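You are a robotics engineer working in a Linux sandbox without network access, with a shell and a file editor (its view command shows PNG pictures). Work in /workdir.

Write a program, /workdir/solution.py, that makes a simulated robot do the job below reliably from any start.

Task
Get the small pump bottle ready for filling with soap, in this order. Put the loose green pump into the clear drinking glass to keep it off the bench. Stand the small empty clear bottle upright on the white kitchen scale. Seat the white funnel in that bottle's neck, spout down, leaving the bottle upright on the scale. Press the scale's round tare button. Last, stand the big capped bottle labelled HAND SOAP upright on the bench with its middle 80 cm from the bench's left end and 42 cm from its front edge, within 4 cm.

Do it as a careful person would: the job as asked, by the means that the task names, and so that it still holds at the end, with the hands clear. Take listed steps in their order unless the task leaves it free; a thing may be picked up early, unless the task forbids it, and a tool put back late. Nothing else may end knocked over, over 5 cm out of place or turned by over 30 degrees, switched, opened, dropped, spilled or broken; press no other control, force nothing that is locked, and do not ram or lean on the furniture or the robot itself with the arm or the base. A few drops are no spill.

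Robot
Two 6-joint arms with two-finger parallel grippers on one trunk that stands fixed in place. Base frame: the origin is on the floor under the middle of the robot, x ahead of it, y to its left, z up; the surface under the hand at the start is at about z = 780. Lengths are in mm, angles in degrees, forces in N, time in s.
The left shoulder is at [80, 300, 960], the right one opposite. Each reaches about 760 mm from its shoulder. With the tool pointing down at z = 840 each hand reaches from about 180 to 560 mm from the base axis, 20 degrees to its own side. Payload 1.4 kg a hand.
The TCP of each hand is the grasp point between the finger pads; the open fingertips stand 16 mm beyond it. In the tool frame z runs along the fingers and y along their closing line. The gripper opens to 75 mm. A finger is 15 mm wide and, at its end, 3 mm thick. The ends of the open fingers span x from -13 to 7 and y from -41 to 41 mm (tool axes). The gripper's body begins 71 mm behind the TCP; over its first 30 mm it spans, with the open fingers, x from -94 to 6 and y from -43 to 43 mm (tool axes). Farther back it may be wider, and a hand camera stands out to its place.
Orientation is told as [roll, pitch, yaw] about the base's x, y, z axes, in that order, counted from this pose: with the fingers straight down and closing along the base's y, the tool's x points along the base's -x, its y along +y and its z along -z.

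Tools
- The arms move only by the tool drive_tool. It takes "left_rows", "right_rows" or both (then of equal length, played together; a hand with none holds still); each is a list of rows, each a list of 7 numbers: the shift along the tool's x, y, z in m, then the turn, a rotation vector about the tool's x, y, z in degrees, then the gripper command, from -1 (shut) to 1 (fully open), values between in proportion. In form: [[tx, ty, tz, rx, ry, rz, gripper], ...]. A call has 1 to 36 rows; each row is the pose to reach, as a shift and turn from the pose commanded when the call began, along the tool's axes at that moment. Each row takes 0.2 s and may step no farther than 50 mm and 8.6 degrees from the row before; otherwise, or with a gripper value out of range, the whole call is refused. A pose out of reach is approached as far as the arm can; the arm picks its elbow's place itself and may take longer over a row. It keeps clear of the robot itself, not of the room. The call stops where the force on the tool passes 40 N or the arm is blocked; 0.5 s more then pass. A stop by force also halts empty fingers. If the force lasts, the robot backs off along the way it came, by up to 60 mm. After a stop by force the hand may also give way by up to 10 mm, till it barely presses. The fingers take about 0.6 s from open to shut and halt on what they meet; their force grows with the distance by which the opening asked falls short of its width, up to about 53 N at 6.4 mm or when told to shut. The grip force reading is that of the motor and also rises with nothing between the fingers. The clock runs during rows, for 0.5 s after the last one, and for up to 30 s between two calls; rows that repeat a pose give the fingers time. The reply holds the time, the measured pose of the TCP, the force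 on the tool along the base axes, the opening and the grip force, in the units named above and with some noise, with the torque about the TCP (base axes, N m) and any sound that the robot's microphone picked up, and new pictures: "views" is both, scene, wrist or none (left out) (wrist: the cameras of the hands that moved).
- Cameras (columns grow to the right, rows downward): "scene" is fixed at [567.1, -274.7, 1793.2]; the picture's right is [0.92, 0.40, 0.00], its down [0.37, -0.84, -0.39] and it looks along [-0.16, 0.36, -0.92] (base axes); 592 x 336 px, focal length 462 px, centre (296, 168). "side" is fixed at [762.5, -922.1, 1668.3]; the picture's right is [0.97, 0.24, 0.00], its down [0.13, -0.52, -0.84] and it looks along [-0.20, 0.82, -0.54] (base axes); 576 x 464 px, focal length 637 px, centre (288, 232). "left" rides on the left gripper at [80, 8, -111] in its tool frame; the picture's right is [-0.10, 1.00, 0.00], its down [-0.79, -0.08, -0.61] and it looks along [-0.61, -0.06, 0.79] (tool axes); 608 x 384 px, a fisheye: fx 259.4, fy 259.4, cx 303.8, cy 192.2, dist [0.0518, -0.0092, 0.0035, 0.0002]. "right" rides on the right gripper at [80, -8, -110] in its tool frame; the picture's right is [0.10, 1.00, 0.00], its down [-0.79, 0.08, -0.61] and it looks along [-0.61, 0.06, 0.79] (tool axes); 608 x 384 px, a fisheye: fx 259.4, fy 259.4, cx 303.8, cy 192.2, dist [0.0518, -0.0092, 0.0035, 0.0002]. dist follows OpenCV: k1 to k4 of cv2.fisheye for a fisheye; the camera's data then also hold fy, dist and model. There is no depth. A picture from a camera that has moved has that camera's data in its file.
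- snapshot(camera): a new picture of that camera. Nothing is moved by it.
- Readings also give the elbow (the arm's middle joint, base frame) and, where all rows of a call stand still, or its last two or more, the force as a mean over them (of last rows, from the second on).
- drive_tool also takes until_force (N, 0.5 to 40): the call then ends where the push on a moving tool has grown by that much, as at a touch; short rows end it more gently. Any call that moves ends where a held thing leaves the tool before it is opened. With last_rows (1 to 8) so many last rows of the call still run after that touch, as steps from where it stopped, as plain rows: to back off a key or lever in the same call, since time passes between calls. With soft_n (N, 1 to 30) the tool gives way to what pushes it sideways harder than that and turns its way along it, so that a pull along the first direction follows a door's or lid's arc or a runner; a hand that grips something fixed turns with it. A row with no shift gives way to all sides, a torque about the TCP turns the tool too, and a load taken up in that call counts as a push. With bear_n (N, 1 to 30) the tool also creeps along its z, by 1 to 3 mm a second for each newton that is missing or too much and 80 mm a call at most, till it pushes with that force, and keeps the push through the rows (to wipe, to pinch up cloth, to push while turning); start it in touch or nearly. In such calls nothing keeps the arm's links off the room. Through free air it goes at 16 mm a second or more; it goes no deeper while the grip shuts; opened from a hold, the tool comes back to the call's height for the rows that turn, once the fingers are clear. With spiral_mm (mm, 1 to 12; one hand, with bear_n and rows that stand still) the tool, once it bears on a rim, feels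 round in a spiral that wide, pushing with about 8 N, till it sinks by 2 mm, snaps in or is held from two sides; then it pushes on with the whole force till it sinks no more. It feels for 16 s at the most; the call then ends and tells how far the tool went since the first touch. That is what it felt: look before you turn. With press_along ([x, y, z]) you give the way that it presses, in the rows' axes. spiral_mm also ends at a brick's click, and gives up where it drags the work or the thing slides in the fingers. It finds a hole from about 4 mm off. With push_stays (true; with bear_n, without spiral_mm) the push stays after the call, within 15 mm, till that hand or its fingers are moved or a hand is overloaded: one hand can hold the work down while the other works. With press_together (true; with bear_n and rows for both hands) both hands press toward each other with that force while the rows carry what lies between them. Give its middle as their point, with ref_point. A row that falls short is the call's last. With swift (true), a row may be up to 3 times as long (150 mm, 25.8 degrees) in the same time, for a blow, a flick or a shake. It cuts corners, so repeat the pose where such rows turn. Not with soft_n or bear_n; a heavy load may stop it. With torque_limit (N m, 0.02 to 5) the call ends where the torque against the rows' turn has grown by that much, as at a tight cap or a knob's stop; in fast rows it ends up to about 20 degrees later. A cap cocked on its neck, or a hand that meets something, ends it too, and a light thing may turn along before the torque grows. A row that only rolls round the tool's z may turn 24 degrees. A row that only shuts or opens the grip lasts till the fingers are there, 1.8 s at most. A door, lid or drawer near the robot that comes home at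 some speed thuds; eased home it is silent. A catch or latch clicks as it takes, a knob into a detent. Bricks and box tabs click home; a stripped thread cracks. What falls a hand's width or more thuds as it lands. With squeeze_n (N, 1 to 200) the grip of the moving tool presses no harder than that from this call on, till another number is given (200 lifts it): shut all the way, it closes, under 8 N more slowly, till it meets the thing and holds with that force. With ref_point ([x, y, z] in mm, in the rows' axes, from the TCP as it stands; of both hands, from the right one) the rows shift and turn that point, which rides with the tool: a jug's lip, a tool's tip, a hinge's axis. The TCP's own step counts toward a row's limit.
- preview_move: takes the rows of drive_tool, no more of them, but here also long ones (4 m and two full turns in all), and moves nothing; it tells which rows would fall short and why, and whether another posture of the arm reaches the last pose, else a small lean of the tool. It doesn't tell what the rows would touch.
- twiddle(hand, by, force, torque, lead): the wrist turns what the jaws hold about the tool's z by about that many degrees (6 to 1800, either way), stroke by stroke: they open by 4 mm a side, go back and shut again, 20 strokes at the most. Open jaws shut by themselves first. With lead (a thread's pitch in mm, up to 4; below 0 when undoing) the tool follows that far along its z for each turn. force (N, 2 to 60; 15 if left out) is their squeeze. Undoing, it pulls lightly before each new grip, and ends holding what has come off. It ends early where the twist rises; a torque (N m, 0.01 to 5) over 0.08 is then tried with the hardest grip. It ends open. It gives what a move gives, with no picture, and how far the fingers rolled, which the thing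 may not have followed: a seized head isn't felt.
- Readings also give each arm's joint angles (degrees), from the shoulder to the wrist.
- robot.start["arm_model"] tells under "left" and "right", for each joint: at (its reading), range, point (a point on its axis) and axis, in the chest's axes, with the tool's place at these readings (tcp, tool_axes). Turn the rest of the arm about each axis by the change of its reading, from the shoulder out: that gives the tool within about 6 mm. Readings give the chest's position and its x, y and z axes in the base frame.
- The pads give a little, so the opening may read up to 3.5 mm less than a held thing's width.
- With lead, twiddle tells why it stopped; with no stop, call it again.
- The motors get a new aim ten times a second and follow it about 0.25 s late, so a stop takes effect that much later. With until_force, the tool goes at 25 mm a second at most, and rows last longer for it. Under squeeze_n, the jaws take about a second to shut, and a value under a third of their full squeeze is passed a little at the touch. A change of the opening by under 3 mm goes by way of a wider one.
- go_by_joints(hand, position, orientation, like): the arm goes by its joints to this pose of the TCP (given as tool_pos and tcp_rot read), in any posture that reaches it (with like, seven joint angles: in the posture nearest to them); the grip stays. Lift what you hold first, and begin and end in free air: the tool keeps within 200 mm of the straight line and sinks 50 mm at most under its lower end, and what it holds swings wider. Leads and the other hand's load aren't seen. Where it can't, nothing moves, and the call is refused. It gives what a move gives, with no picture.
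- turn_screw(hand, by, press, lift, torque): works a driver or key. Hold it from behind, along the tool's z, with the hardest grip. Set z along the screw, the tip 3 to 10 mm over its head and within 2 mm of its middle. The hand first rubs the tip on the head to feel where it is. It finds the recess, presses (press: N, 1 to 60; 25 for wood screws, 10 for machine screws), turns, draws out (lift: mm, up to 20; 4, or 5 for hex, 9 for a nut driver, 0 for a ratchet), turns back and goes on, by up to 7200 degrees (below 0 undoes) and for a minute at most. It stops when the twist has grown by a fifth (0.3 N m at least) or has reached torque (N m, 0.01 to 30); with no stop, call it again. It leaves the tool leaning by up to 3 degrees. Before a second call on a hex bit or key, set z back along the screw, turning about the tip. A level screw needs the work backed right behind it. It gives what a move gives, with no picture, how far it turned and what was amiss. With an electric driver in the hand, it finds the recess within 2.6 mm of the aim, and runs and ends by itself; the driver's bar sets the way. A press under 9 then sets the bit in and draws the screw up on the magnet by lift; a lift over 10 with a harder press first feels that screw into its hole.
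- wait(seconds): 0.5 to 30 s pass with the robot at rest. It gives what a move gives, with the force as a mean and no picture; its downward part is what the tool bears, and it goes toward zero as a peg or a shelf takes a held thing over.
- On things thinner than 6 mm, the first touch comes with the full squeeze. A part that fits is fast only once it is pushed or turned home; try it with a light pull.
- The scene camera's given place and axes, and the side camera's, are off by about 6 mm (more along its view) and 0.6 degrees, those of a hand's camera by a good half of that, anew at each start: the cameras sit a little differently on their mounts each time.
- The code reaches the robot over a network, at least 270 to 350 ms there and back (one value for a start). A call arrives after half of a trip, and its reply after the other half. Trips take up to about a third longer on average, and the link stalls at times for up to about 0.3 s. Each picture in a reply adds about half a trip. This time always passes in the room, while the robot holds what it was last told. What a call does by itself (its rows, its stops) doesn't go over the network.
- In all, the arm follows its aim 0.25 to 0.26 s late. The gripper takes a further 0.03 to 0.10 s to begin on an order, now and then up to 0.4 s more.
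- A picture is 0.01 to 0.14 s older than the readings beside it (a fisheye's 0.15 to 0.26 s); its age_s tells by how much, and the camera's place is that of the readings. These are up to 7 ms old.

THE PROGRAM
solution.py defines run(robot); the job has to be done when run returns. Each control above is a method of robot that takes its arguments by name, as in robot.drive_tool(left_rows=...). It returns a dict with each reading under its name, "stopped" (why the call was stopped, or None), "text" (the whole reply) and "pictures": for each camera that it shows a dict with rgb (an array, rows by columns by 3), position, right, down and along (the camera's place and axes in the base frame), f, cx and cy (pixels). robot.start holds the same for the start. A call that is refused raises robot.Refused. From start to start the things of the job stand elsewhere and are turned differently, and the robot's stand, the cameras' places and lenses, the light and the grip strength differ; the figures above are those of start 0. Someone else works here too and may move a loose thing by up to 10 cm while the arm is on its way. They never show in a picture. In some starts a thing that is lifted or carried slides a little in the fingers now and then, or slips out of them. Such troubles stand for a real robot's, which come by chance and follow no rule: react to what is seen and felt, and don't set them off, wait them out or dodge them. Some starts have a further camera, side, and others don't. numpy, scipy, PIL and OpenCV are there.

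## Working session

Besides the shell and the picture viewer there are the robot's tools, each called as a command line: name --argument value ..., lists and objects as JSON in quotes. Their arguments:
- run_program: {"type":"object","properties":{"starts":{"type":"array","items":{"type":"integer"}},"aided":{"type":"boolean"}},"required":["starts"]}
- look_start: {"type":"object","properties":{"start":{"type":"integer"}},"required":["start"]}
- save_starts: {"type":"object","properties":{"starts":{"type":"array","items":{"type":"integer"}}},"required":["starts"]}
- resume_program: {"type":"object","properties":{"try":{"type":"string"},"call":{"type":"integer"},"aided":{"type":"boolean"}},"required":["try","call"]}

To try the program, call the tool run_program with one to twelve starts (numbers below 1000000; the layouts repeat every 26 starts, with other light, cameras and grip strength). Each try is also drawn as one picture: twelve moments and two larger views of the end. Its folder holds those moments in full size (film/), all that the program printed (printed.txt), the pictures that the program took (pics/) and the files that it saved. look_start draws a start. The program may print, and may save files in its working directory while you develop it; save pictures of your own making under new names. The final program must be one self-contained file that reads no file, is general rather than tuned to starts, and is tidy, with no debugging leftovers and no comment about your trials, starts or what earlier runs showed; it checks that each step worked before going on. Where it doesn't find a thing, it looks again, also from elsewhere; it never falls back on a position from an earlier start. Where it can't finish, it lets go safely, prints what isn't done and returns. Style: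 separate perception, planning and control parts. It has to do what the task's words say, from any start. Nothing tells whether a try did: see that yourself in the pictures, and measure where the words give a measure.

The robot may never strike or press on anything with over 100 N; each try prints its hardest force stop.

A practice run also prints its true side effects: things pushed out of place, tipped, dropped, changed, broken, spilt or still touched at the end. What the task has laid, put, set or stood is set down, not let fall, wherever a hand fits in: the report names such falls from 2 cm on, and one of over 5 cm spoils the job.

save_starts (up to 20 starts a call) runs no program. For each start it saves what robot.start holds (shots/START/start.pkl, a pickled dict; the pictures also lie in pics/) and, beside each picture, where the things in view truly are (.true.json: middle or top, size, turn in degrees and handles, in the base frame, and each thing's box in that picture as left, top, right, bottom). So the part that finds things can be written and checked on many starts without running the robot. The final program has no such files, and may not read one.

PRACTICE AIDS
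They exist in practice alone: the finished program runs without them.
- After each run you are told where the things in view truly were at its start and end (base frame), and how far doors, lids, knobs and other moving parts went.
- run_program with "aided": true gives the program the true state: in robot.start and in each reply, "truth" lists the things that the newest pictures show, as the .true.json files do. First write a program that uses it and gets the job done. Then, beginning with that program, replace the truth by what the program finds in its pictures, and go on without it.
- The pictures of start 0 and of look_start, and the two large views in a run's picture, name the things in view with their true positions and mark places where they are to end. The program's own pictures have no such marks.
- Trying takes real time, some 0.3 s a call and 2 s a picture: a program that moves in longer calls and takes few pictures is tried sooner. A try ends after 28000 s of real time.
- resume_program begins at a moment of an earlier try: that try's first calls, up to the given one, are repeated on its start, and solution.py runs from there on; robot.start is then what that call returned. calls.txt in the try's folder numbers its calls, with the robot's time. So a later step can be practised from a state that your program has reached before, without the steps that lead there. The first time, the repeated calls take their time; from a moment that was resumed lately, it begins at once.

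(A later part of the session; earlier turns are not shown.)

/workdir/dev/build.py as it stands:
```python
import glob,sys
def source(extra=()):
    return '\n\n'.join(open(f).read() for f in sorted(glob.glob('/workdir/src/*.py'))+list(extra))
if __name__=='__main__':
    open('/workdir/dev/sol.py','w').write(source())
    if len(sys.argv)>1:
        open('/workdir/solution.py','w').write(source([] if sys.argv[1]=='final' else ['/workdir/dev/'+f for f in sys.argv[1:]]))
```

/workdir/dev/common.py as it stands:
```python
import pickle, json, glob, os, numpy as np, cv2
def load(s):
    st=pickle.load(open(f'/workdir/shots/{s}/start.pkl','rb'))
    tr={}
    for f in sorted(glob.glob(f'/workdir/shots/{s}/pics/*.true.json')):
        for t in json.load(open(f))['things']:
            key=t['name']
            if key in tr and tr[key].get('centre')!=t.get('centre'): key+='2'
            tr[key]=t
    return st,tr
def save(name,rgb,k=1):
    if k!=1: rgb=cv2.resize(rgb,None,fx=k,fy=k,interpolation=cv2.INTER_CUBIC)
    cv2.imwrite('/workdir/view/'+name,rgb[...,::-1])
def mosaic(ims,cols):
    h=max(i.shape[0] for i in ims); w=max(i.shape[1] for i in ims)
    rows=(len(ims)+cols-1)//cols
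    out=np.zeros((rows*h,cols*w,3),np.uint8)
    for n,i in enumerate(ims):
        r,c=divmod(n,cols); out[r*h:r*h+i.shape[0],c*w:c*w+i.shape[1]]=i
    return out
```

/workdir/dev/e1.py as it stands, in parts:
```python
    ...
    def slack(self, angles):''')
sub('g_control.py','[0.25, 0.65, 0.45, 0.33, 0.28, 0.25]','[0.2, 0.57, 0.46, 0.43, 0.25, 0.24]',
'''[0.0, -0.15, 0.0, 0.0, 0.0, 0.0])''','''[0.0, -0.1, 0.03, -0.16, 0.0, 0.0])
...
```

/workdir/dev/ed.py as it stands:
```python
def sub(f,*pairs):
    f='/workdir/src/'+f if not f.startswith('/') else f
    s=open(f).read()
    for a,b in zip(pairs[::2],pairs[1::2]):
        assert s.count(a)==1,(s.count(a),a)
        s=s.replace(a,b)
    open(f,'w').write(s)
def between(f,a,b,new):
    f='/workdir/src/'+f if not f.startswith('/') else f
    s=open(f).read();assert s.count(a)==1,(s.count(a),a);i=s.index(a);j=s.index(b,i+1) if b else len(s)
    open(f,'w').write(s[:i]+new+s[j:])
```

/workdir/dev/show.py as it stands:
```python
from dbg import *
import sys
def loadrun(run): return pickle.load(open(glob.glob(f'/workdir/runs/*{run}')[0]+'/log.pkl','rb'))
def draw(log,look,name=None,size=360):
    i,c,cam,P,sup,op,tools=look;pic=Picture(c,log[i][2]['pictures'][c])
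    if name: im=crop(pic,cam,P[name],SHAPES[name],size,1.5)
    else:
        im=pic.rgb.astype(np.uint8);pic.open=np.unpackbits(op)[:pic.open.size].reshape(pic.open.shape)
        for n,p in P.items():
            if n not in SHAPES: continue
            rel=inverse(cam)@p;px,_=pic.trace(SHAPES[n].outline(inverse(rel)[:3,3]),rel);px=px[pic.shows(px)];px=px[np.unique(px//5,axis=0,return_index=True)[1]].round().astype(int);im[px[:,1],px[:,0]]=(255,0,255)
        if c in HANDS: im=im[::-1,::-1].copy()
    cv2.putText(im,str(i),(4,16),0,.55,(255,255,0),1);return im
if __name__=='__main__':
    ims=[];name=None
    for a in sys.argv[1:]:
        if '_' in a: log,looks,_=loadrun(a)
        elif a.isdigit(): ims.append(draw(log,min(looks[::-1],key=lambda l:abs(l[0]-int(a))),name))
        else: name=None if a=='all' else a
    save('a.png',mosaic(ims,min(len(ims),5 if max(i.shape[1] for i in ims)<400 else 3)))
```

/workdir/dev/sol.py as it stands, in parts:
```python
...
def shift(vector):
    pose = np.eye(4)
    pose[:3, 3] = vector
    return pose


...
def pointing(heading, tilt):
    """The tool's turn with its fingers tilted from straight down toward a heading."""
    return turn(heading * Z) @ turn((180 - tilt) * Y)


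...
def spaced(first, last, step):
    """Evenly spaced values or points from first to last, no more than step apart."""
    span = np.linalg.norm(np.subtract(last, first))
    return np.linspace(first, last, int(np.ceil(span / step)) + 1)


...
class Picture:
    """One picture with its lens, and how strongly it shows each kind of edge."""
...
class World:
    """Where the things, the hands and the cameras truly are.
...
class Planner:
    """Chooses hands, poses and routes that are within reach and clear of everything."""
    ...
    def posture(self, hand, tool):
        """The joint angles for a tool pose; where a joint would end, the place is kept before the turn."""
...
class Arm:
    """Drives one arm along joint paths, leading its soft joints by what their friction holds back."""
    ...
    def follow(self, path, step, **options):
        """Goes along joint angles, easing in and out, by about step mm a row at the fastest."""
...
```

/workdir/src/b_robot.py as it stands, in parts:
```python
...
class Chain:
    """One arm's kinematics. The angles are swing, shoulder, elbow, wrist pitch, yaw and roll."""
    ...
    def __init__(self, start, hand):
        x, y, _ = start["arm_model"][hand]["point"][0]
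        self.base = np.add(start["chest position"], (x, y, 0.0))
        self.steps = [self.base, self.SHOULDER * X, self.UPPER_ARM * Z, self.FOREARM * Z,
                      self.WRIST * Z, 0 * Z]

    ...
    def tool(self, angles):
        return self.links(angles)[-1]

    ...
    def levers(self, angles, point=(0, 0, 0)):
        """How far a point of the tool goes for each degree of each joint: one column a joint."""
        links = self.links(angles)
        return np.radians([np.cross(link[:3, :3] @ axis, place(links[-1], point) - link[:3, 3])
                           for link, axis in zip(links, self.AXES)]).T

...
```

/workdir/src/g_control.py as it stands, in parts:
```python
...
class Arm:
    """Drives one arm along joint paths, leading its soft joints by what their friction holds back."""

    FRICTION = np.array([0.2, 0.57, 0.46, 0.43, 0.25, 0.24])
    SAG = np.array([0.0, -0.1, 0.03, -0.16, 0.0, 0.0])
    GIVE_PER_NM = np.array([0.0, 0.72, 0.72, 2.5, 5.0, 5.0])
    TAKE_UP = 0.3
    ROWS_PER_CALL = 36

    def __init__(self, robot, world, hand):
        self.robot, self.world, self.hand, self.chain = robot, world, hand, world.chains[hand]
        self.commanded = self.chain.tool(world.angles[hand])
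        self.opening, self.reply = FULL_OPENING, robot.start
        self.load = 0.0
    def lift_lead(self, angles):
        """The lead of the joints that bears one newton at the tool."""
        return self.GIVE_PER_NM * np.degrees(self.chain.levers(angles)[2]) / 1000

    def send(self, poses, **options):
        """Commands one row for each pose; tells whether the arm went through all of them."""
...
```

```bash
cd /workdir/dev; export OMP_NUM_THREADS=1; python show.py funnel 012_start1 94 012_start2 45 48 012_start7 61 65 012_start6 63 012_start9 100 104 012_start11 75 80; ./tr 012_start9 3 17 | grep -v move; for s in 1 2 6 7 9 11; do grep -h "plan\|TEXT" ../runs/012_start$s/trace.txt | sed 's/np.float64//; s/plan grasp//' | cut -c1-60 | tr '\n' ';'; echo; done
```

```text
 3 find front scene 0.44[207. -4.] 0.22[183. 1.] 0.18[235. 4.] 0.17[437. -1.]
 3 find scale scene 0.74[466. 101.] 0.27[500. 101.] 0.25[432. 101.] 0.23[596. 351.]
 3 find soap scene 0.67[681. -41.] 0.09[444. 481.]
 3 find pump scene 0.83[ 407. -215.] 0.61[ 396. -247.] 0.25[865. 309.]
 3 find funnel scene 0.79[ 641. -245.] 0.41[ 509. -596.] 0.37[ 563. -516.] 0.36[ 538. -459.]
 3 find glass scene 0.75[ 305. -121.] 0.53[895. 11.] 0.41[865. 0.] 0.32[832. 301.]
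 3 find bottle scene 0.46[534. -45.] 0.25[ 581. -489.] 0.22[ 546. -631.] 0.20[ 542. -504.]
 3 look scene 0 fro0.95 sca0.93 soa0.57 pum0.79 fun0.87 gla0.97 bot0.64
 3 CALIBRATE left
 5 look left [-9.7 23. -1.7] fro0.87 sca0.86 soa0.68 pum0.72 gla0.81 bot0.64
 7 look left [ 3.2 -0.8 0.9] sca0.95
 7 find end left 0.63[204. 612.] 0.49[206. 648.] 0.33[ 200. 1186.] 0.27[ 202. 1206.]
 7 look left [0.1 0.1 0.1] end0.82
 7 CALIBRATE right
 10 look right [-13.1 12.6 3.8] fro0.88 sca0.86 soa0.63 bot0.51 end0.97
 10 PICK pump
 10 plan grasp ('pump',) ('right', (0.0), 'tilt', 10)
 11 true tumbler [318, -143, 826] -> [289, -195, 826]
 12 look right [-3.6 2.4 2.1] fro0.75 pum0.75 fun0.76 gla0.25
 14 look right [-0.6 -1. -0.5] fro0.80 pum0.73 fun0.74 gla0.29
 16 look right [-0.6 0.3 -0.3] fro0.76 pum0.66 fun0.68 gla0.28
 17 grip (0,) w 27.8 26.6
 10  ('pump',) ('right', (0.1), 'tilt', 10); 36  ('bottle',) ('right', (1.8), 'tilt', 60); 49 TEXT stopped in row 6 (right hand): the held thing left ; 57  ('bottle',) ('left', (1.0), 'tilt', 50); 92  ('funnel',) ('right', (2.3), 'tilt', 70);102  ('funnel',) ('right', (2.3), 'tilt', 70);112 plan press () ('left', (3.4), 'tilt', 45);131 TEXT None ['heard: click'];143  ('soap',) ('right', (5.0), 'tilt', 95);
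 10  ('pump',) None; 10 TROUBLE no plan; 18  ('pump',) None; 18 TROUBLE no plan; 20  ('bottle',) ('left', (0.0), 'tilt', 35); 43  ('funnel',) ('left', (1.3), 'tilt', 60); 56  ('funnel',) ('left', (1.3), 'tilt', 60); 69 plan press () ('left', (0.0), 'tilt', 30); 78 TEXT None ['heard: click']; 88  ('soap',) ('left', (1.0), 'tilt', 55);
 10  ('pump',) ('right', (0.0), 'tilt', 10); 36  ('bottle',) ('left', (0.7), 'tilt', 45); 61  ('funnel',) ('right', (1.0), 'tilt', 55); 71  ('funnel',) ('right', (1.0), 'tilt', 55); 81 plan press () ('left', (0.0), 'tilt', 30); 92 TEXT None ['heard: click'];103  ('soap',) ('right', (1.8), 'tilt', 70);
 10  ('pump',) ('right', (0.1), 'tilt', 10); 36  ('bottle',) ('left', (0.3), 'tilt', 40); 59  ('funnel',) ('right', (1.3), 'tilt', 60); 73  ('funnel',) ('right', (1.3), 'tilt', 60);111 plan press () ('left', (0.2), 'tilt', 30);123 TEXT None ['heard: click'];133  ('soap',) ('right', (2.8), 'tilt', 90);149 TEXT stopped in row 6 (right hand): the arm was blocked;;152 TEXT None ['stops so far: 1'];153 TEXT None ['stops so far: 1'];154 TEXT None ['stops so far: 1'];156 TEXT None ['stops so far: 1'];158  ('soap',) ('right', (2.5), 'tilt', 85);159 TEXT None ['stops so far: 1'];161 TEXT None ['stops so far: 1'];162 TEXT None ['stops so far: 1'];163 TEXT None ['stops so far: 1'];164 TEXT None ['stops so far: 1'];165 TEXT None ['stops so far: 1'];167 TEXT None ['stops so far: 1'];168 TEXT None ['stops so far: 1'];169 TEXT None ['stops so far: 1'];170 TEXT None ['stops so far: 1'];171 TEXT None ['stops so far: 1'];173 TEXT None ['stops so far: 1'];175 TEXT None ['stops so far: 1'];176 TEXT stopped in row 6 (right hand): the arm was blocked;;179 TEXT None ['stops so far: 2'];180 TEXT None ['stops so far: 2'];181 TEXT None ['stops so far: 2'];183 TEXT None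 ['stops so far: 2'];
 10  ('pump',) ('right', (0.0), 'tilt', 10); 26 TEXT None ['heard: thud']; 31  ('pump',) ('left', (0.0), 'tilt', 10); 61  ('bottle',) ('left', (0.0), 'tilt', 35); 87  ('funnel',) ('right', (0.6), 'tilt', 45);123 plan press () ('left', (0.1), 'tilt', 30);139 TEXT None ['heard: click'];148  ('soap',) ('right', (1.5), 'tilt', 65);
 10  ('pump',) ('right', (0.0), 'tilt', 10); 38  ('bottle',) ('right', (1.0), 'tilt', 45); 61  ('funnel',) ('right', (1.0), 'tilt', 55); 91 plan press () ('left', (0.0), 'tilt', 30);102 TEXT None ['heard: click'];113  ('soap',) ('right', (2.0), 'tilt', 75);
```

View /workdir/view/a.png

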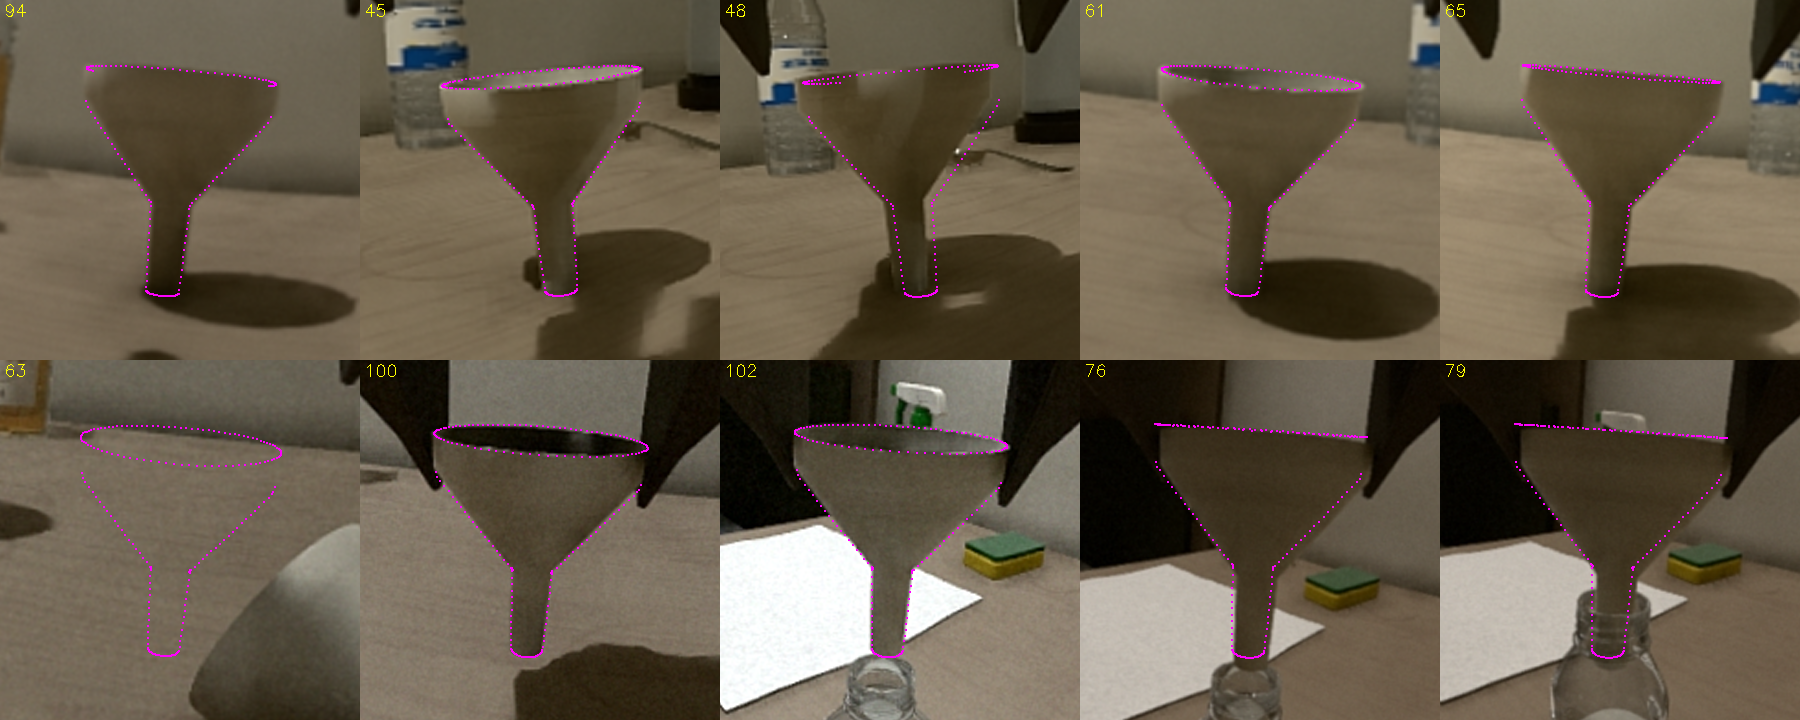

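```bash
cd /workdir/dev; export OMP_NUM_THREADS=1; cat > t27.py <<'E'
from show import *
np.set_printoptions(precision=1)
for f in sorted(glob.glob(f'/workdir/runs/{sys.argv[1]}_*')):
    log,looks,M=loadrun(f.split('/')[-1]);print(f)
    for h,b,want,cmd,got,load_,held in [m for m in M if m[6]=='soap'][:3]:
        c=Chain(log[0][2],h);lv=np.degrees(c.levers(got)[2])/1000
        print('  ',got,'d',want-b,'lead',cmd-got-Arm.SAG-np.sign(want-b)*Arm.FRICTION,'lever',(lv*100).round(),'dz',(c.tool(got)[2,3]-c.tool(want)[2,3]).round(),(c.tool(cmd)[2,3]-c.tool(got)[2,3]).round())
E
python t27.py 012; python show.py 012_start6 61 63 65 012_start1 48 50 56
```

```text
/workdir/runs/012_start1
   [ 17.8  76.8  21.8 -13.1   0.9  -0.6] d [-0.  -2.6 -0.1  2.8 -0.  -0.1] lead [ 0.3 -2.4 -2.  -4.4 -0.1  0.1] lever [  0. -75. -49. -24.  -0.  -0.] dz -19.0 79.0
   [  8.6  54.9  67.7 -38.    0.7  -0.7] d [ -9.1 -22.1  46.  -27.4  -0.4   0. ] lead [ 0.1 -2.1 -1.3 -4.9 -0.1 -0.2] lever [  0. -67. -46. -24.  -0.  -0.] dz -12.0 62.0
   [  8.6  55.3  68.3 -39.8   0.4  -0.6] d [ 0.2  1.2  0.4 -4.5 -0.1 -0.1] lead [-0.  -1.2 -1.4 -5.1  0.  -0. ] lever [  0. -67. -45. -24.  -0.  -0.] dz -3.0 40.0
/workdir/runs/012_start11
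   [16.7 57.9 38.6 10.6 -1.1  0.4] d [-0.  -1.2 -3.1  4.5 -0.1  0.3] lead [ 0.1 -2.6 -1.1 -4.7  0.1  0.3] lever [  0. -69. -47. -22.  -0.   0.] dz -15.0 70.0
   [ 8.6 38.6 75.2 -6.7 -1.8  0.9] d [ -7.9 -19.7  36.8 -20.   -0.3   0.2] lead [ 0.1 -2.2 -1.1 -5.   0.4 -0.1] lever [  0. -61. -45. -22.  -0.   0.] dz -13.0 57.0
   [ 8.8 38.7 76.6 -9.4 -1.1  0.6] d [ 0.1  0.5  1.2 -4.7  0.5 -0.3] lead [-0.3 -1.7 -1.4 -4.2 -0.2  0.1] lever [  0. -61. -45. -22.  -0.   0.] dz -5.0 40.0
/workdir/runs/012_start2
   [-17.   51.3  33.3  42.4   0.6  -2.6] d [-0.1  0.4 -6.2  5.9 -0.3  0.1] lead [ 0.2 -1.8 -0.6 -3.9 -0.2 -0.1] lever [ -0. -62. -42. -17.   0.  -0.] dz -3.0 34.0
   [-26.9  52.3  32.9  41.1   0.2  -3.2] d [-10.    1.8  -1.4  -2.6  -0.6  -0.5] lead [-0.1 -1.  -2.2 -2.9 -0.2  0.2] lever [ -0. -63. -42. -17.   0.  -0.] dz -1.0 36.0
   [-27.2  52.9  34.8  39.   -0.1  -3.2] d [-0.2  0.1  2.9 -4.6 -0.1  0.1] lead [ 0.  -1.8 -0.2 -4.2  0.1 -0.1] lever [ -0. -63. -42. -17.   0.  -0.] dz -6.0 27.0
/workdir/runs/012_start6
   [19.1 57.4 34.2 20.1 -1.6 -2.7] d [-0.  -0.7 -4.2  5.1 -0.1  0. ] lead [ 0.2 -2.3 -1.3 -4.5  0.1 -0.1] lever [  0. -68. -46. -21.  -0.  -0.] dz -13.0 66.0
   [ 9.3 38.6 69.1  4.3 -1.1 -2.9] d [ -9.6 -19.2  35.3 -18.6   0.4  -0.2] lead [ 0.1 -2.1 -0.8 -4.9 -0.3  0.1] lever [  0. -61. -45. -21.  -0.  -0.] dz -10.0 54.0
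   [ 9.5 38.7 69.6  3.7 -1.1 -2.9] d [ 0.2  0.4  0.8 -3.4 -0.1 -0.1] lead [-0.1 -1.8 -0.9 -4.9  0.2 -0. ] lever [  0. -61. -45. -21.  -0.  -0.] dz -4.0 39.0
/workdir/runs/012_start7
   [ 22.3  67.7  34.3 -11.3  -0.2   4.6] d [-0.  -1.8 -1.8  3.8 -0.  -0.1] lead [ 0.2  0.7  0.4 -0.3  0.3  0.2] lever [  0. -73. -49. -24.  -0.   0.] dz -23.0 0.0
   [ 22.2  63.7  39.5 -11.2  -0.2   4. ] d [-0.  -2.  -1.8  4.   0.1  0.1] lead [ 0.2  0.7  0.4 -0.3 -0.3 -0.2] lever [  0. -72. -48. -24.  -0.   0.] dz -23.0 0.0
/workdir/runs/012_start9
   [20.4 52.6 39.9 26.3 -0.2  0.8] d [-0.1 -0.6 -4.2  4.9 -0.3 -0.2] lead [ 0.3 -2.4 -1.4 -4.1  0.1 -0.1] lever [  0. -65. -44. -19.  -0.   0.] dz -15.0 62.0
   [10.2 31.5 76.1 12.  -0.2  0.2] d [-10.1 -21.4  36.6 -16.9   0.2  -0.6] lead [ 0.2 -2.  -0.9 -4.5 -0.2  0.1] lever [  0. -57. -43. -19.  -0.   0.] dz -9.0 47.0
   [10.3 31.6 76.9 10.8 -0.   0.2] d [ 0.1  0.4  1.3 -4.   0.2  0.1] lead [-0.2 -1.7 -0.8 -4.7 -0.  -0.3] lever [  0. -57. -43. -19.  -0.   0.] dz -3.0 33.0Traceback (most recent call last):
  File "/workdir/dev/show.py", line 18, in <module>
    elif a.isdigit(): ims.append(draw(log,min(looks[::-1],key=lambda l:abs(l[0]-int(a))),name))
                                 ~~~~^^^^^^^^^^^^^^^^^^^^^^^^^^^^^^^^^^^^^^^^^^^^^^^^^^^^^^^^^
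  File "/workdir/dev/show.py", line 5, in draw
    i,c,cam,P,sup,op,tools=look;pic=Picture(c,log[i][2]['pictures'][c])
                                              ~~~~~~~~~~~~~~~~~~~~~^^^
KeyError: 'scene'
```

View /workdir/view/a.png

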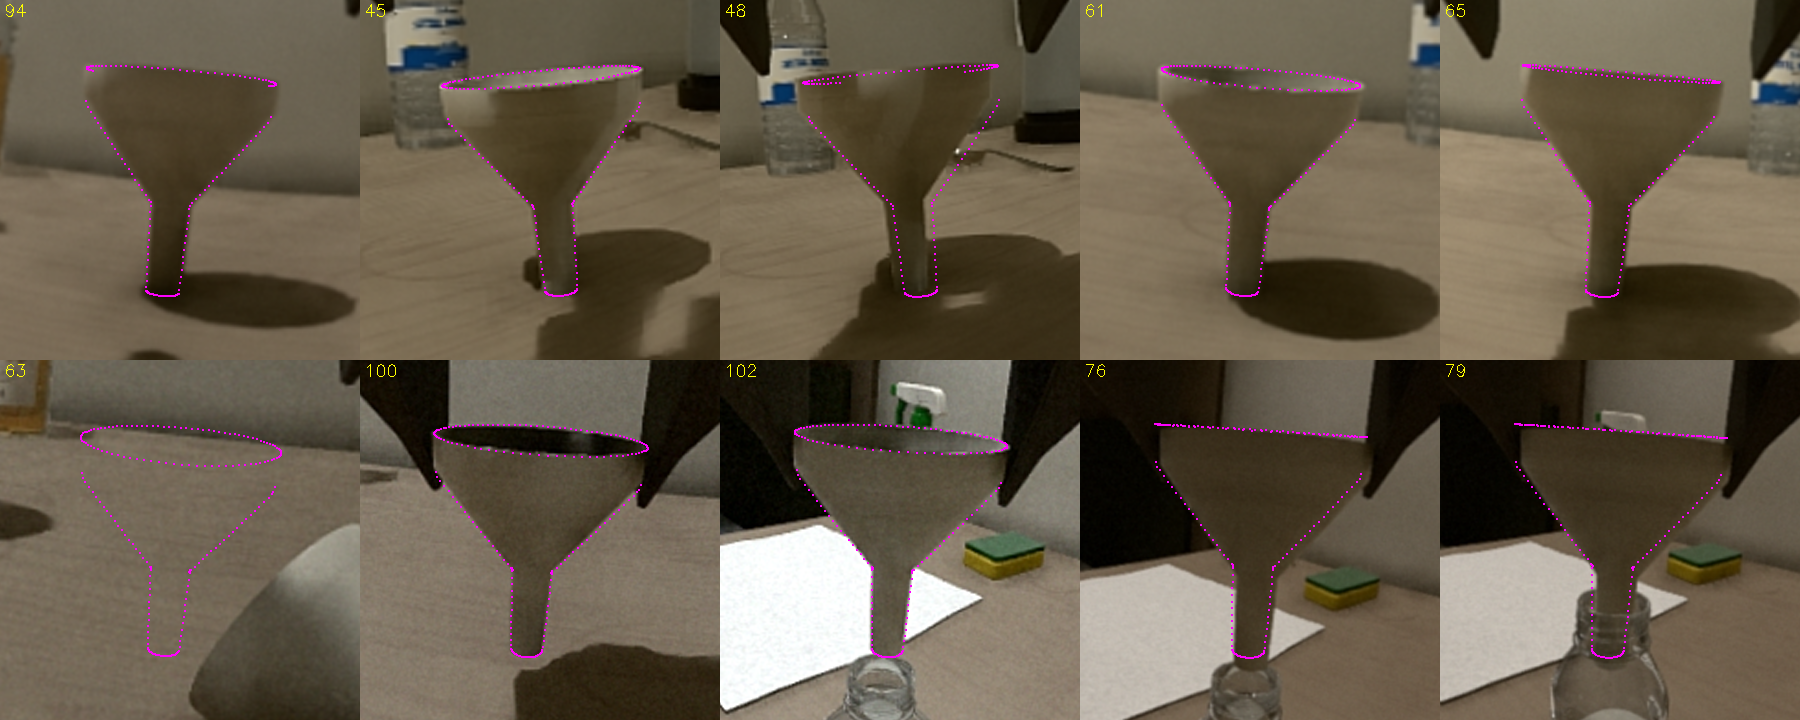

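```bash
cd /workdir/dev; export OMP_NUM_THREADS=1; python - <<'E'
from ed import *
sub('g_control.py','0.72, 2.5, 5.0, 5.0]','0.72, 5.7, 5.7, 5.7]')
sub('/workdir/dev/show.py',"pic=Picture(c,log[i][2]['pictures'][c])","pic=Picture(c,next(l[2]['pictures'][c] for l in log[i::-1] if c in l[2]['pictures']))")
from common import *
st=load(0)[0]
open('stub.py','w').write("ARM_MODEL=%r\n"%{h:{'point':[list(map(float,st['arm_model'][h]['point'][0]))]} for h in ('left','right')})
E
cat > x4.py <<'E'
def run(robot):
    np.set_printoptions(suppress=True,precision=1,linewidth=200)
    print('arm_model' in robot.start)
    w=World({'arm_model':ARM_MODEL,**robot.start});h='right';arm=Arm(robot,w,h);arm.opening=0;c=arm.chain;q0=w.angles[h];p0=c.tool(q0)[:3,3]
    def go(tag,loads):
        arm.send([c.tool(q0+l*arm.lift_lead(q0)) for l in loads]);r=arm.reply
        print(tag,loads[-1],r['time_s'],c.tool(w.angles[h])[:3,3]-p0,'lead',(arm.commanded[:3,3]-c.tool(w.angles[h])[:3,3]),w.angles[h]-q0,w.force[h],r['stopped'])
    go('up',np.linspace(0,6.5,9)[1:])
    for i in range(2): go('hold',[6.5]*10)
    go('down',np.linspace(6.5,0,9)[1:])
    for l in np.arange(1,7.1,.75): go('step',[l-.4,l,l,l,l,l,l])
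    go('down',np.linspace(6.5,0,9)[1:])
E
python build.py stub.py x4.py;  python show.py 012_start6 61 63 65 012_start1 48 50 56
```

```text
(no output)
```

resume_program --try "012_start7" --call 146 --aided true

```text
start 7: the program crashed; ended at 299 s after 3 calls; force stops 0; side effects: soap refill/cap is still touched; picture: runs/013_start7/film.png
truly, at the start (base frame, mm): green pump middle [470.0, -135.0, 794.0], turned 0.0 degrees; tumbler middle [378.0, -98.0, 826.0], turned 38.0 degrees; clear bottle middle [589.0, -25.0, 844.0], turned -169.0 degrees; kitchen scale pan top [548.0, 130.0, 798.0], turned -90.0 degrees; small funnel middle [662.0, -267.0, 816.0], turned 143.0 degrees; kitchen scale tare button middle [444.0, 75.0, 799.0], slid to -0.0 (shut 0.0, open 2.0); soap refill bottle middle [762.0, -11.0, 868.0], turned 110.0 degrees; bench top [780.0, -150.0, 780.0], turned -90.0 degrees; green pump head middle [465.0, -220.0, 792.0], slid to -0.0 (shut 0.0, open 11.0); kitchen scale middle [530.0, 130.0, 789.0], turned -90.0 degrees; mug middle [620.0, -490.0, 827.0], turned -115.0 degrees; face cloth middle [701.0, 449.0, 783.0], its own corners [[538.0, 599.0, 783.0], [551.0, 297.0, 783.0], [855.0, 305.0, 783.0], [841.0, 607.0, 783.0]], 100% lying open; mug middle [600.0, -640.0, 827.0], turned -75.0 degrees
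truly, at the end (base frame, mm): green pump middle [384.0, -95.0, 844.0], turned 20.0 degrees; tumbler middle [378.0, -98.0, 826.0], turned 38.0 degrees; clear bottle middle [550.0, 131.0, 862.0], turned -156.0 degrees; kitchen scale pan top [548.0, 130.0, 798.0], turned -90.0 degrees; small funnel middle [550.0, 131.0, 930.0], turned 177.0 degrees; kitchen scale tare button middle [444.0, 75.0, 799.0], slid to -0.0 (shut 0.0, open 2.0); soap refill bottle middle [763.0, -10.0, 868.0], turned 110.0 degrees; bench top [780.0, -150.0, 780.0], turned -90.0 degrees; refill bottle cap middle [762.0, -11.0, 950.0], turned 110.0 degrees; refill bottle cap middle [970.0, 40.0, 950.0], turned -100.0 degrees; shampoo refill bottle middle [970.0, 40.0, 868.0], turned -100.0 degrees; kitchen scale middle [530.0, 130.0, 789.0], turned -90.0 degrees; green pump head middle [432.0, -69.0, 909.0], slid to -0.0 (shut 0.0, open 11.0); lid middle [970.0, -390.0, 990.0], turned -85.0 degrees; sponge middle [960.0, 350.0, 796.0]; water bottle middle [970.0, -390.0, 886.0], turned -85.0 degrees
truly, parts that move: kitchen scale tare button slides from 0 (shut) to 2 (open) mm: -0 at the start, -0 to 2 on the way, -0 at the end; green pump head slides from 0 (shut) to 11 (open) mm: -0 at the start, -0 to -0 on the way, -0 at the end
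True
up 6.5 295.2 [ 1.   1.  19.2] lead [-1.9 -1.3 82.4] [ 0.1 -0.4  0.  -3.5  0.1 -0. ] [ 8.6  2.3 -6.5] None
hold 6.5 298.6 [-0.2  0.4  1.3] lead [0. 0. 0.] [ 0.1 -0.   0.3 -0.8  0.1 -0. ] [ 0.   0.5 -1.8] stopped in row 10 (right hand): the arm was blocked; the commanded pose is now the measured one
Traceback (most recent call last):
  File "solution.py", line 1492, in run
    for i in range(2): go('hold',[6.5]*10)
                       ~~^^^^^^^^^^^^^^^^^
  File "solution.py", line 1489, in go
    arm.send([c.tool(q0+l*arm.lift_lead(q0)) for l in loads]);r=arm.reply
    ~~~~~~~~^^^^^^^^^^^^^^^^^^^^^^^^^^^^^^^^^^^^^^^^^^^^^^^^^
  File "solution.py", line 1236, in send
    self.reply = self.robot.drive_tool(**{self.hand + "_rows": rows}, **options)
                 ~~~~~~~~~~~~~~~~~~~~~^^^^^^^^^^^^^^^^^^^^^^^^^^^^^^^^^^^^^^^^^^
Refused: row 1 steps farther than a row can; nothing moved
```

View /workdir/view/a.png

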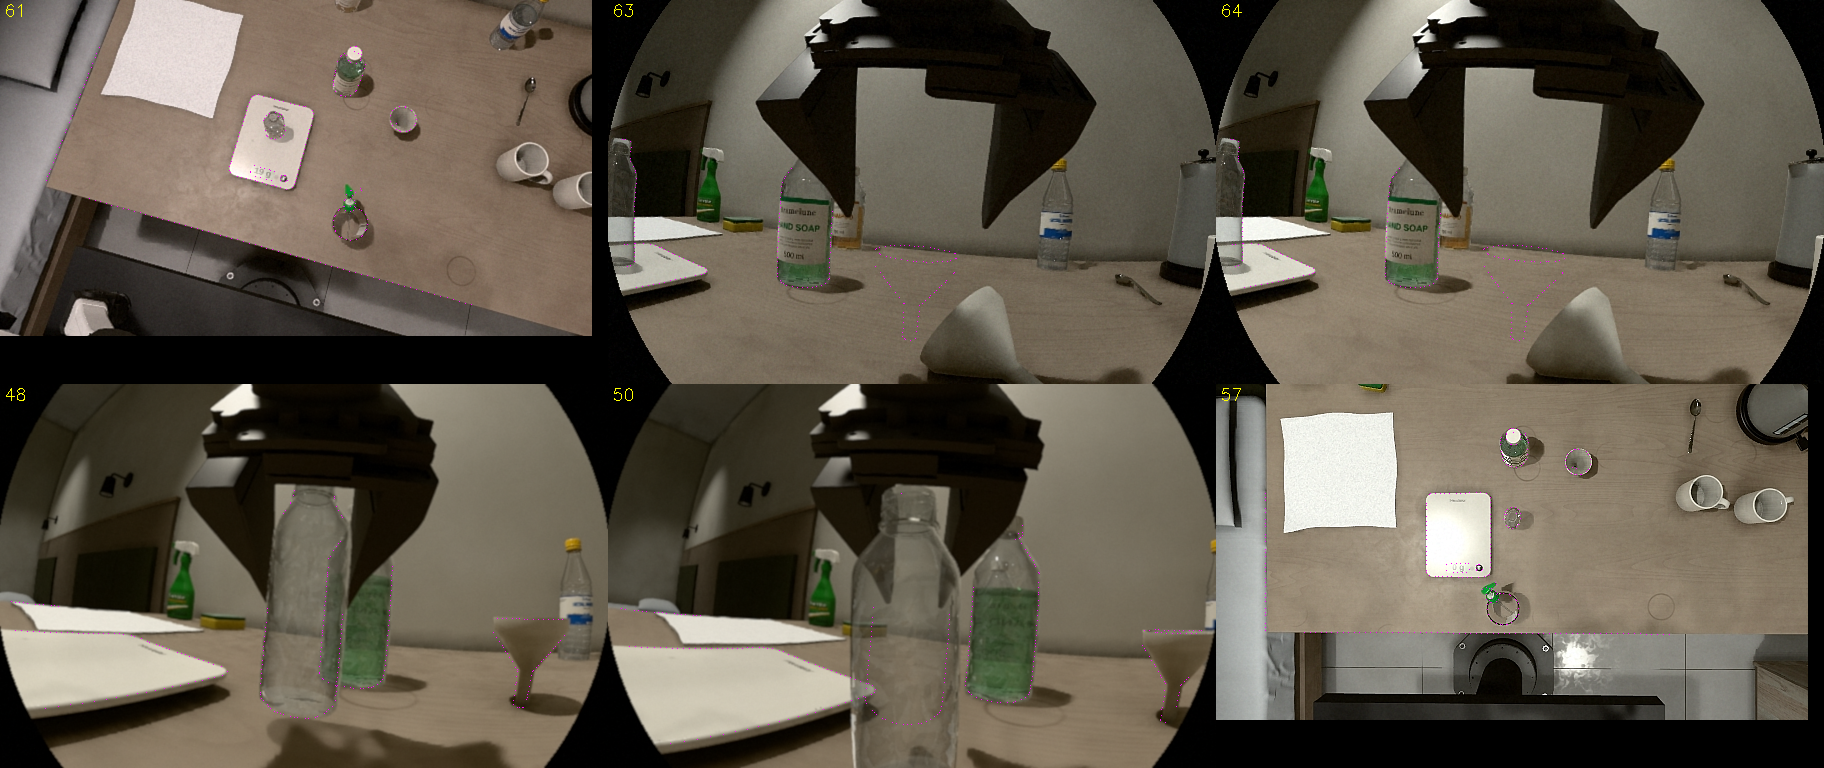

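```bash
cd /workdir/dev; export OMP_NUM_THREADS=1; cat > x4.py <<'E'
def run(robot):
    np.set_printoptions(suppress=True,precision=1,linewidth=200)
    w=World(robot.start);h='right';arm=Arm(robot,w,h);c=arm.chain;q0=w.angles[h];p0=c.tool(q0)[:3,3]
    if w.opening[h]<50:
        arm.opening=0
        def go(tag,rows):
            arm.send([c.tool(q0+l*arm.lift_lead(q0)+np.r_[a,0,0,0,0,0]) for l,a in rows]);r=arm.reply
            print(tag,r['time_s'],c.tool(w.angles[h])[:3,3]-p0,'lead',(arm.commanded[:3,3]-c.tool(w.angles[h])[:3,3]),r['stopped'])
            if r['stopped']: go('up',[(l,rows[-1][1]) for l in np.linspace(0,7,9)[1:]])
        go('up',[(l,0) for l in np.linspace(0,7,9)[1:]])
        go('side+6 still',[(7,-1),(7,-2)]+[(7,-3)]*7)
        go('side+2 still',[(7,-2),(7,-1)]+[(7,0)]*3)
        go('eased',[(7,a) for a in (-.3,-1,-2,-2.7,-3,-3)])
        go('1deg',[(7,a) for a in (-2.7,-2.3,-2,-2)])
        go('.6deg',[(7,a) for a in (-1.8,-1.6,-1.4,-1.4)])
        go('.2deg',[(7,a) for a in (-1.3,-1.2,-1.2)])
    else:
        P=Planner(w);last=None
        for z in (1200,1150,1100,1060,1020,990,960,940):
            arm.follow(spaced(w.angles[h],P.posture(h,shift((590,-225,z))@pointing(10,55)),4),40)
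            for k in range(2):
                t=[(t['centre'],t['tilt']) for t in robot.wait(seconds=.5)['truth'] if t['name']=='small funnel']
                if t!=last: print(z,k,t)
                last=t
E
python build.py x4.py
```

```text
(no output)
```

resume_program --try "012_start7" --call 146 --aided true

```text
start 7: the program ran to its end; ended at 337 s after 17 calls; force stops 0; side effects: soap refill/cap is still touched; picture: runs/014_start7/film.png
truly, at the start (base frame, mm): green pump middle [470.0, -135.0, 794.0], turned 0.0 degrees; tumbler middle [378.0, -98.0, 826.0], turned 38.0 degrees; clear bottle middle [589.0, -25.0, 844.0], turned -169.0 degrees; kitchen scale pan top [548.0, 130.0, 798.0], turned -90.0 degrees; small funnel middle [662.0, -267.0, 816.0], turned 143.0 degrees; kitchen scale tare button middle [444.0, 75.0, 799.0], slid to -0.0 (shut 0.0, open 2.0); soap refill bottle middle [762.0, -11.0, 868.0], turned 110.0 degrees; bench top [780.0, -150.0, 780.0], turned -90.0 degrees; green pump head middle [465.0, -220.0, 792.0], slid to -0.0 (shut 0.0, open 11.0); kitchen scale middle [530.0, 130.0, 789.0], turned -90.0 degrees; mug middle [620.0, -490.0, 827.0], turned -115.0 degrees; face cloth middle [701.0, 449.0, 783.0], its own corners [[538.0, 599.0, 783.0], [551.0, 297.0, 783.0], [855.0, 305.0, 783.0], [841.0, 607.0, 783.0]], 100% lying open; mug middle [600.0, -640.0, 827.0], turned -75.0 degrees
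truly, at the end (base frame, mm): green pump middle [384.0, -95.0, 844.0], turned 20.0 degrees; tumbler middle [378.0, -98.0, 826.0], turned 38.0 degrees; clear bottle middle [550.0, 131.0, 862.0], turned -156.0 degrees; kitchen scale pan top [548.0, 130.0, 798.0], turned -90.0 degrees; small funnel middle [550.0, 131.0, 930.0], turned 177.0 degrees; kitchen scale tare button middle [444.0, 75.0, 799.0], slid to -0.0 (shut 0.0, open 2.0); soap refill bottle middle [785.0, -24.0, 936.0], turned 107.0 degrees; bench top [780.0, -150.0, 780.0], turned -90.0 degrees; refill bottle cap middle [769.0, -28.0, 1017.0], turned 107.0 degrees; shampoo refill bottle middle [970.0, 40.0, 868.0], turned -100.0 degrees; green pump head middle [432.0, -69.0, 909.0], slid to -0.0 (shut 0.0, open 11.0); kitchen scale middle [530.0, 130.0, 789.0], turned -90.0 degrees; lid middle [970.0, -390.0, 990.0], turned -85.0 degrees; water bottle middle [970.0, -390.0, 886.0], turned -85.0 degrees
truly, parts that move: kitchen scale tare button slides from 0 (shut) to 2 (open) mm: -0 at the start, -0 to -0 on the way, -0 at the end; green pump head slides from 0 (shut) to 11 (open) mm: -0 at the start, -0 to -0 on the way, -0 at the end
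up 295.7 [-0.3  0.4  1.8] lead [0. 0. 0.] stopped in row 8 (right hand): the arm was blocked; the commanded pose is now the measured one
up 298.7 [-0.7 -0.3  7.5] lead [0. 0. 0.] stopped in row 8 (right hand): the arm was blocked; the commanded pose is now the measured one
up 301.2 [-1.9 -0.9 72.4] lead [ 0.2  0.3 37. ] None
side+6 still 304.4 [ 12.8 -36.6  30.2] lead [0. 0. 0.] stopped in row 9 (right hand): the arm was blocked; the commanded pose is now the measured one
up 307.5 [ 13.5 -36.2  25.9] lead [0. 0. 0.] stopped in row 8 (right hand): the arm was blocked; the commanded pose is now the measured one
up 309.9 [ 12.4 -38.5  71.7] lead [ 0.1  1.2 37.7] None
side+2 still 312.3 [-1.5  0.  30.2] lead [0. 0. 0.] stopped in row 5 (right hand): the arm was blocked; the commanded pose is now the measured one
up 315.3 [-0.1 -0.4 29.2] lead [0. 0. 0.] stopped in row 8 (right hand): the arm was blocked; the commanded pose is now the measured one
up 318.3 [-1.3  0.1 29.9] lead [0. 0. 0.] stopped in row 8 (right hand): the arm was blocked; the commanded pose is now the measured one
up 320.8 [-0.9 -0.6 71.2] lead [-0.8 -0.  38.2] None
eased 322.9 [ 12.7 -35.9  72.9] lead [-0.2 -1.4 36.5] None
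1deg 325.1 [ 11.1 -28.8  31.1] lead [0. 0. 0.] stopped in row 4 (right hand): the arm was blocked; the commanded pose is now the measured one
up 328.3 [  9.3 -26.8  31.9] lead [0. 0. 0.] stopped in row 8 (right hand): the arm was blocked; the commanded pose is now the measured one
up 330.7 [  9.  -25.6  67.1] lead [-1.   0.6 42.3] None
.6deg 332.9 [  6.8 -18.5  26.1] lead [0. 0. 0.] stopped in row 4 (right hand): the arm was blocked; the commanded pose is now the measured one
up 335.4 [  6.3 -18.2  70.3] lead [-1.1  0.6 39.1] None
.2deg 336.8 [  5.4 -16.8  70.5] lead [-1.2  1.6 38.9] None
```

resume_program --try "012_start6" --call 61 --aided true

```text
start 6: the program ran to its end; ended at 147 s after 7 calls; force stops 0; side effects: none; picture: runs/015_start6/film.png
truly, at the start (base frame, mm): green pump middle [470.0, -185.0, 794.0], turned 0.0 degrees; tumbler middle [374.0, -152.0, 826.0], turned 149.0 degrees; clear bottle middle [592.0, -66.0, 844.0], turned 113.0 degrees; kitchen scale pan top [548.0, 80.0, 798.0], turned -90.0 degrees; small funnel middle [653.0, -219.0, 816.0], turned -130.0 degrees; kitchen scale tare button middle [444.0, 25.0, 799.0], slid to -0.0 (shut 0.0, open 2.0); soap refill bottle middle [733.0, -63.0, 868.0], turned -78.0 degrees; bench top [780.0, -200.0, 780.0], turned -90.0 degrees; green pump head middle [465.0, -270.0, 792.0], slid to -0.0 (shut 0.0, open 11.0); kitchen scale middle [530.0, 80.0, 789.0], turned -90.0 degrees; mug middle [620.0, -540.0, 827.0], turned -115.0 degrees; face cloth middle [701.0, 399.0, 783.0], its own corners [[538.0, 549.0, 783.0], [551.0, 247.0, 783.0], [855.0, 255.0, 783.0], [841.0, 557.0, 783.0]], 100% lying open; refill bottle cap middle [733.0, -63.0, 950.0],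 turned -78.0 degrees; mug middle [600.0, -690.0, 827.0], turned -75.0 degrees
truly, at the end (base frame, mm): green pump middle [381.0, -151.0, 843.0], turned 100.0 degrees; tumbler middle [374.0, -152.0, 826.0], turned 149.0 degrees; clear bottle middle [555.0, 77.0, 862.0], turned 124.0 degrees; kitchen scale pan top [548.0, 80.0, 798.0], turned -90.0 degrees; small funnel middle [653.0, -219.0, 816.0], turned -130.0 degrees; kitchen scale tare button middle [444.0, 25.0, 799.0], slid to -0.0 (shut 0.0, open 2.0); soap refill bottle middle [733.0, -63.0, 868.0], turned -78.0 degrees; bench top [780.0, -200.0, 780.0], turned -90.0 degrees
truly, parts that move: kitchen scale tare button slides from 0 (shut) to 2 (open) mm: -0 at the start, -0 to -0 on the way, -0 at the end; green pump head slides from 0 (shut) to 11 (open) mm: -0 at the start, -0 to -0 on the way, -0 at the end
up 135.3 [  1.  -16.9  23.8] lead [ 0.6 -1.9  3.8] None
side+6 still 137.9 [-10.2 -17.6  25.2] lead [-1.  -1.9  2.4] None
side+2 still 139.7 [  0.2 -17.3  25.3] lead [ 1.4 -1.5  2.3] None
eased 141.7 [-11.4 -17.6  25.5] lead [ 0.2 -1.9  2.1] None
1deg 143.4 [ -8.9 -17.9  25.7] lead [ 2.  -1.4  1.9] None
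.6deg 145.0 [ -5.3 -17.9  25.5] lead [ 0.9 -1.3  2.1] None
.2deg 146.4 [ -4.3 -17.7  25.7] lead [ 0.8 -1.5  1.9] None
```

```bash
cd /workdir/dev; export OMP_NUM_THREADS=1; for s in 2 9 1; do grep -A70 "PICK soap" ../runs/012_start$s/trace.txt | grep -A14 "grip (0" | grep -v look | sed 's/  */ /g' | cut -c1-120; echo; done; sed -i 's/w.opening\[h\]<50/w.opening[h]<40/' x4.py; python build.py x4.py
```

```text
 98 grip (0,) w 31.4 50.2
101 true soap refill bottle [681.0, 105.0, 868.0] -> [674.0, 108.0, 888.0]
101 move left t 206.1 [679.6 115.4 972.7] err [-4.9 1.1 -3. ] F [-8.1 2.8 -6. ] w 31.4
102 PUT_DOWN soap left
103 true soap refill bottle [674.0, 108.0, 888.0] -> [639.0, 3.0, 885.0]
103 move left t 209.6 [643.5 10.2 967.5] err [-5.5 3.1 -1.2] F [-6.8 3.9 -5.8] w 31.4
105 true soap refill bottle [639.0, 3.0, 885.0] -> [638.0, 1.0, 869.0]
105 move left t 212.2 [644.4 8.6 952.4] err [-4.3 1.6 -6.1] F [ 8.8 -4.7 -0.7] w 31.4
106 true soap refill bottle [638.0, 1.0, 869.0] -> [635.0, 2.0, 875.0]
106 move left t 213.9 [643.7 9.8 957.9] err [-5. 2.8 -0.7] F [-8.5 4.1 -5.1] w 31.4
107 move left t 215.6 [644.5 8.7 958. ] err [-4.2 1.6 -0.4] F [-9.5 3.6 -4. ] w 31.4
108 move left t 217.3 [644.2 9.1 959. ] err [-4.5 2. 0.6] F [-8.4 4.7 -4.8] w 31.4

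156 grip (0,) w 31.5 49.5
159 true soap refill bottle [697.0, -62.0, 868.0] -> [687.0, -65.0, 875.0]
159 move right t 327.6 [678.1 -56.6 958.6] err [ -5.1 -2.3 -14.8] F [-0.7 -0.5 -6.6] w 31.5
160 PUT_DOWN soap right
161 true soap refill bottle [687.0, -65.0, 875.0] -> [634.0, -195.0, 874.0]
161 move right t 331.4 [ 625.9 -188.4 956.9] err [-5. -2.2 -9.4] F [ 7.4 1.9 -3. ] w 31.5
163 true soap refill bottle [634.0, -195.0, 874.0] -> [634.0, -196.0, 871.0]
163 move right t 334.1 [ 625.4 -187.3 953.2] err [-5.3 -0.6 -3.1] F [-1.4 -0.2 -2.1] w 31.5
164 move right t 335.8 [ 625.4 -188.3 953.5] err [-5.3 -1.6 -2.8] F [-6.7 -2.4 -4.8] w 31.5
165 move right t 337.5 [ 625.4 -187.4 953.3] err [-5.3 -0.7 -3. ] F [-5.2 -1.4 -4.6] w 31.5
166 move right t 339.2 [ 625.8 -188.1 954.2] err [-4.9 -1.4 -2.2] F [-11.4 -2.2 -5.1] w 31.5
167 move right t 340.8 [ 625.9 -187.2 954.3] err [-4.7 -0.5 -2. ] F [-5.6 -1.4 -4.2] w 31.5

155 grip (0,) w 31.3 55.0
158 true soap refill bottle [791.0, -68.0, 868.0] -> [785.0, -69.0, 870.0]
158 move right t 323.7 [787.9 -70.4 959.2] err [ -1.1 -0.9 -19.3] F [ 4.2 1.4 -6.9] w 31.3
159 PUT_DOWN soap right
160 true small funnel [756.0, -225.0, 816.0] -> [767.0, -248.0, 799.0]
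160 true soap refill bottle [785.0, -69.0, 870.0] -> [736.0, -196.0, 869.0]
160 move right t 327.6 [ 737.1 -201.2 957.9] err [ -0. -2. -12.1] F [ 5.9 1.7 -4.8] w 31.3
161 true small funnel [767.0, -248.0, 799.0] -> [772.0, -248.0, 799.0]
162 move right t 330.1 [ 735.8 -200.1 955.9] err [-0.7 -1. -3.4] F [-6.1 0.4 0. ] w 31.3
164 true small funnel [773.0, -248.0, 799.0] -> [776.0, -249.0, 799.0]
164 true soap refill bottle [737.0, -197.0, 869.0] -> [740.0, -198.0, 868.0]
```

resume_program --try "012_start6" --call 61 --aided true

```text
start 6: the program ran to its end; ended at 172 s after 24 calls; force stops 0; side effects: none; picture: runs/016_start6/film.png
truly, at the start (base frame, mm): green pump middle [470.0, -185.0, 794.0], turned 0.0 degrees; tumbler middle [374.0, -152.0, 826.0], turned 149.0 degrees; clear bottle middle [592.0, -66.0, 844.0], turned 113.0 degrees; kitchen scale pan top [548.0, 80.0, 798.0], turned -90.0 degrees; small funnel middle [653.0, -219.0, 816.0], turned -130.0 degrees; kitchen scale tare button middle [444.0, 25.0, 799.0], slid to -0.0 (shut 0.0, open 2.0); soap refill bottle middle [733.0, -63.0, 868.0], turned -78.0 degrees; bench top [780.0, -200.0, 780.0], turned -90.0 degrees; green pump head middle [465.0, -270.0, 792.0], slid to -0.0 (shut 0.0, open 11.0); kitchen scale middle [530.0, 80.0, 789.0], turned -90.0 degrees; mug middle [620.0, -540.0, 827.0], turned -115.0 degrees; face cloth middle [701.0, 399.0, 783.0], its own corners [[538.0, 549.0, 783.0], [551.0, 247.0, 783.0], [855.0, 255.0, 783.0], [841.0, 557.0, 783.0]], 100% lying open; refill bottle cap middle [733.0, -63.0, 950.0], turned -78.0 degrees; mug middle [600.0, -690.0, 827.0], turned -75.0 degrees
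truly, at the end (base frame, mm): green pump middle [381.0, -151.0, 843.0], turned 100.0 degrees; tumbler middle [374.0, -152.0, 826.0], turned 149.0 degrees; clear bottle middle [555.0, 77.0, 862.0], turned 124.0 degrees; kitchen scale pan top [548.0, 80.0, 798.0], turned -90.0 degrees; small funnel middle [653.0, -219.0, 816.0], turned -130.0 degrees; kitchen scale tare button middle [444.0, 25.0, 799.0], slid to -0.0 (shut 0.0, open 2.0); soap refill bottle middle [733.0, -63.0, 868.0], turned -78.0 degrees; bench top [780.0, -200.0, 780.0], turned -90.0 degrees; green pump head middle [434.0, -130.0, 907.0], slid to -0.0 (shut 0.0, open 11.0); refill bottle cap middle [733.0, -63.0, 950.0], turned -78.0 degrees; mug middle [620.0, -540.0, 827.0], turned -115.0 degrees; kitchen scale middle [530.0, 80.0, 789.0], turned -90.0 degrees; teaspoon middle [810.0, -530.0, 787.0], turned -6.0 degrees; lid middle [970.0, -440.0, 990.0], turned -85.0 degrees; water bottle middle [970.0, -440.0, 886.0], turned -85.0 degrees; shampoo refill bottle middle [970.0, -10.0, 868.0], turned -100.0 degrees
truly, parts that move: kitchen scale tare button slides from 0 (shut) to 2 (open) mm: -0 at the start, -0 to -0 on the way, -0 at the end; green pump head slides from 0 (shut) to 11 (open) mm: -0 at the start, -0 to -0 on the way, -0 at the end
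1200 0 [([653.0, -219.0, 816.0], 0)]
```

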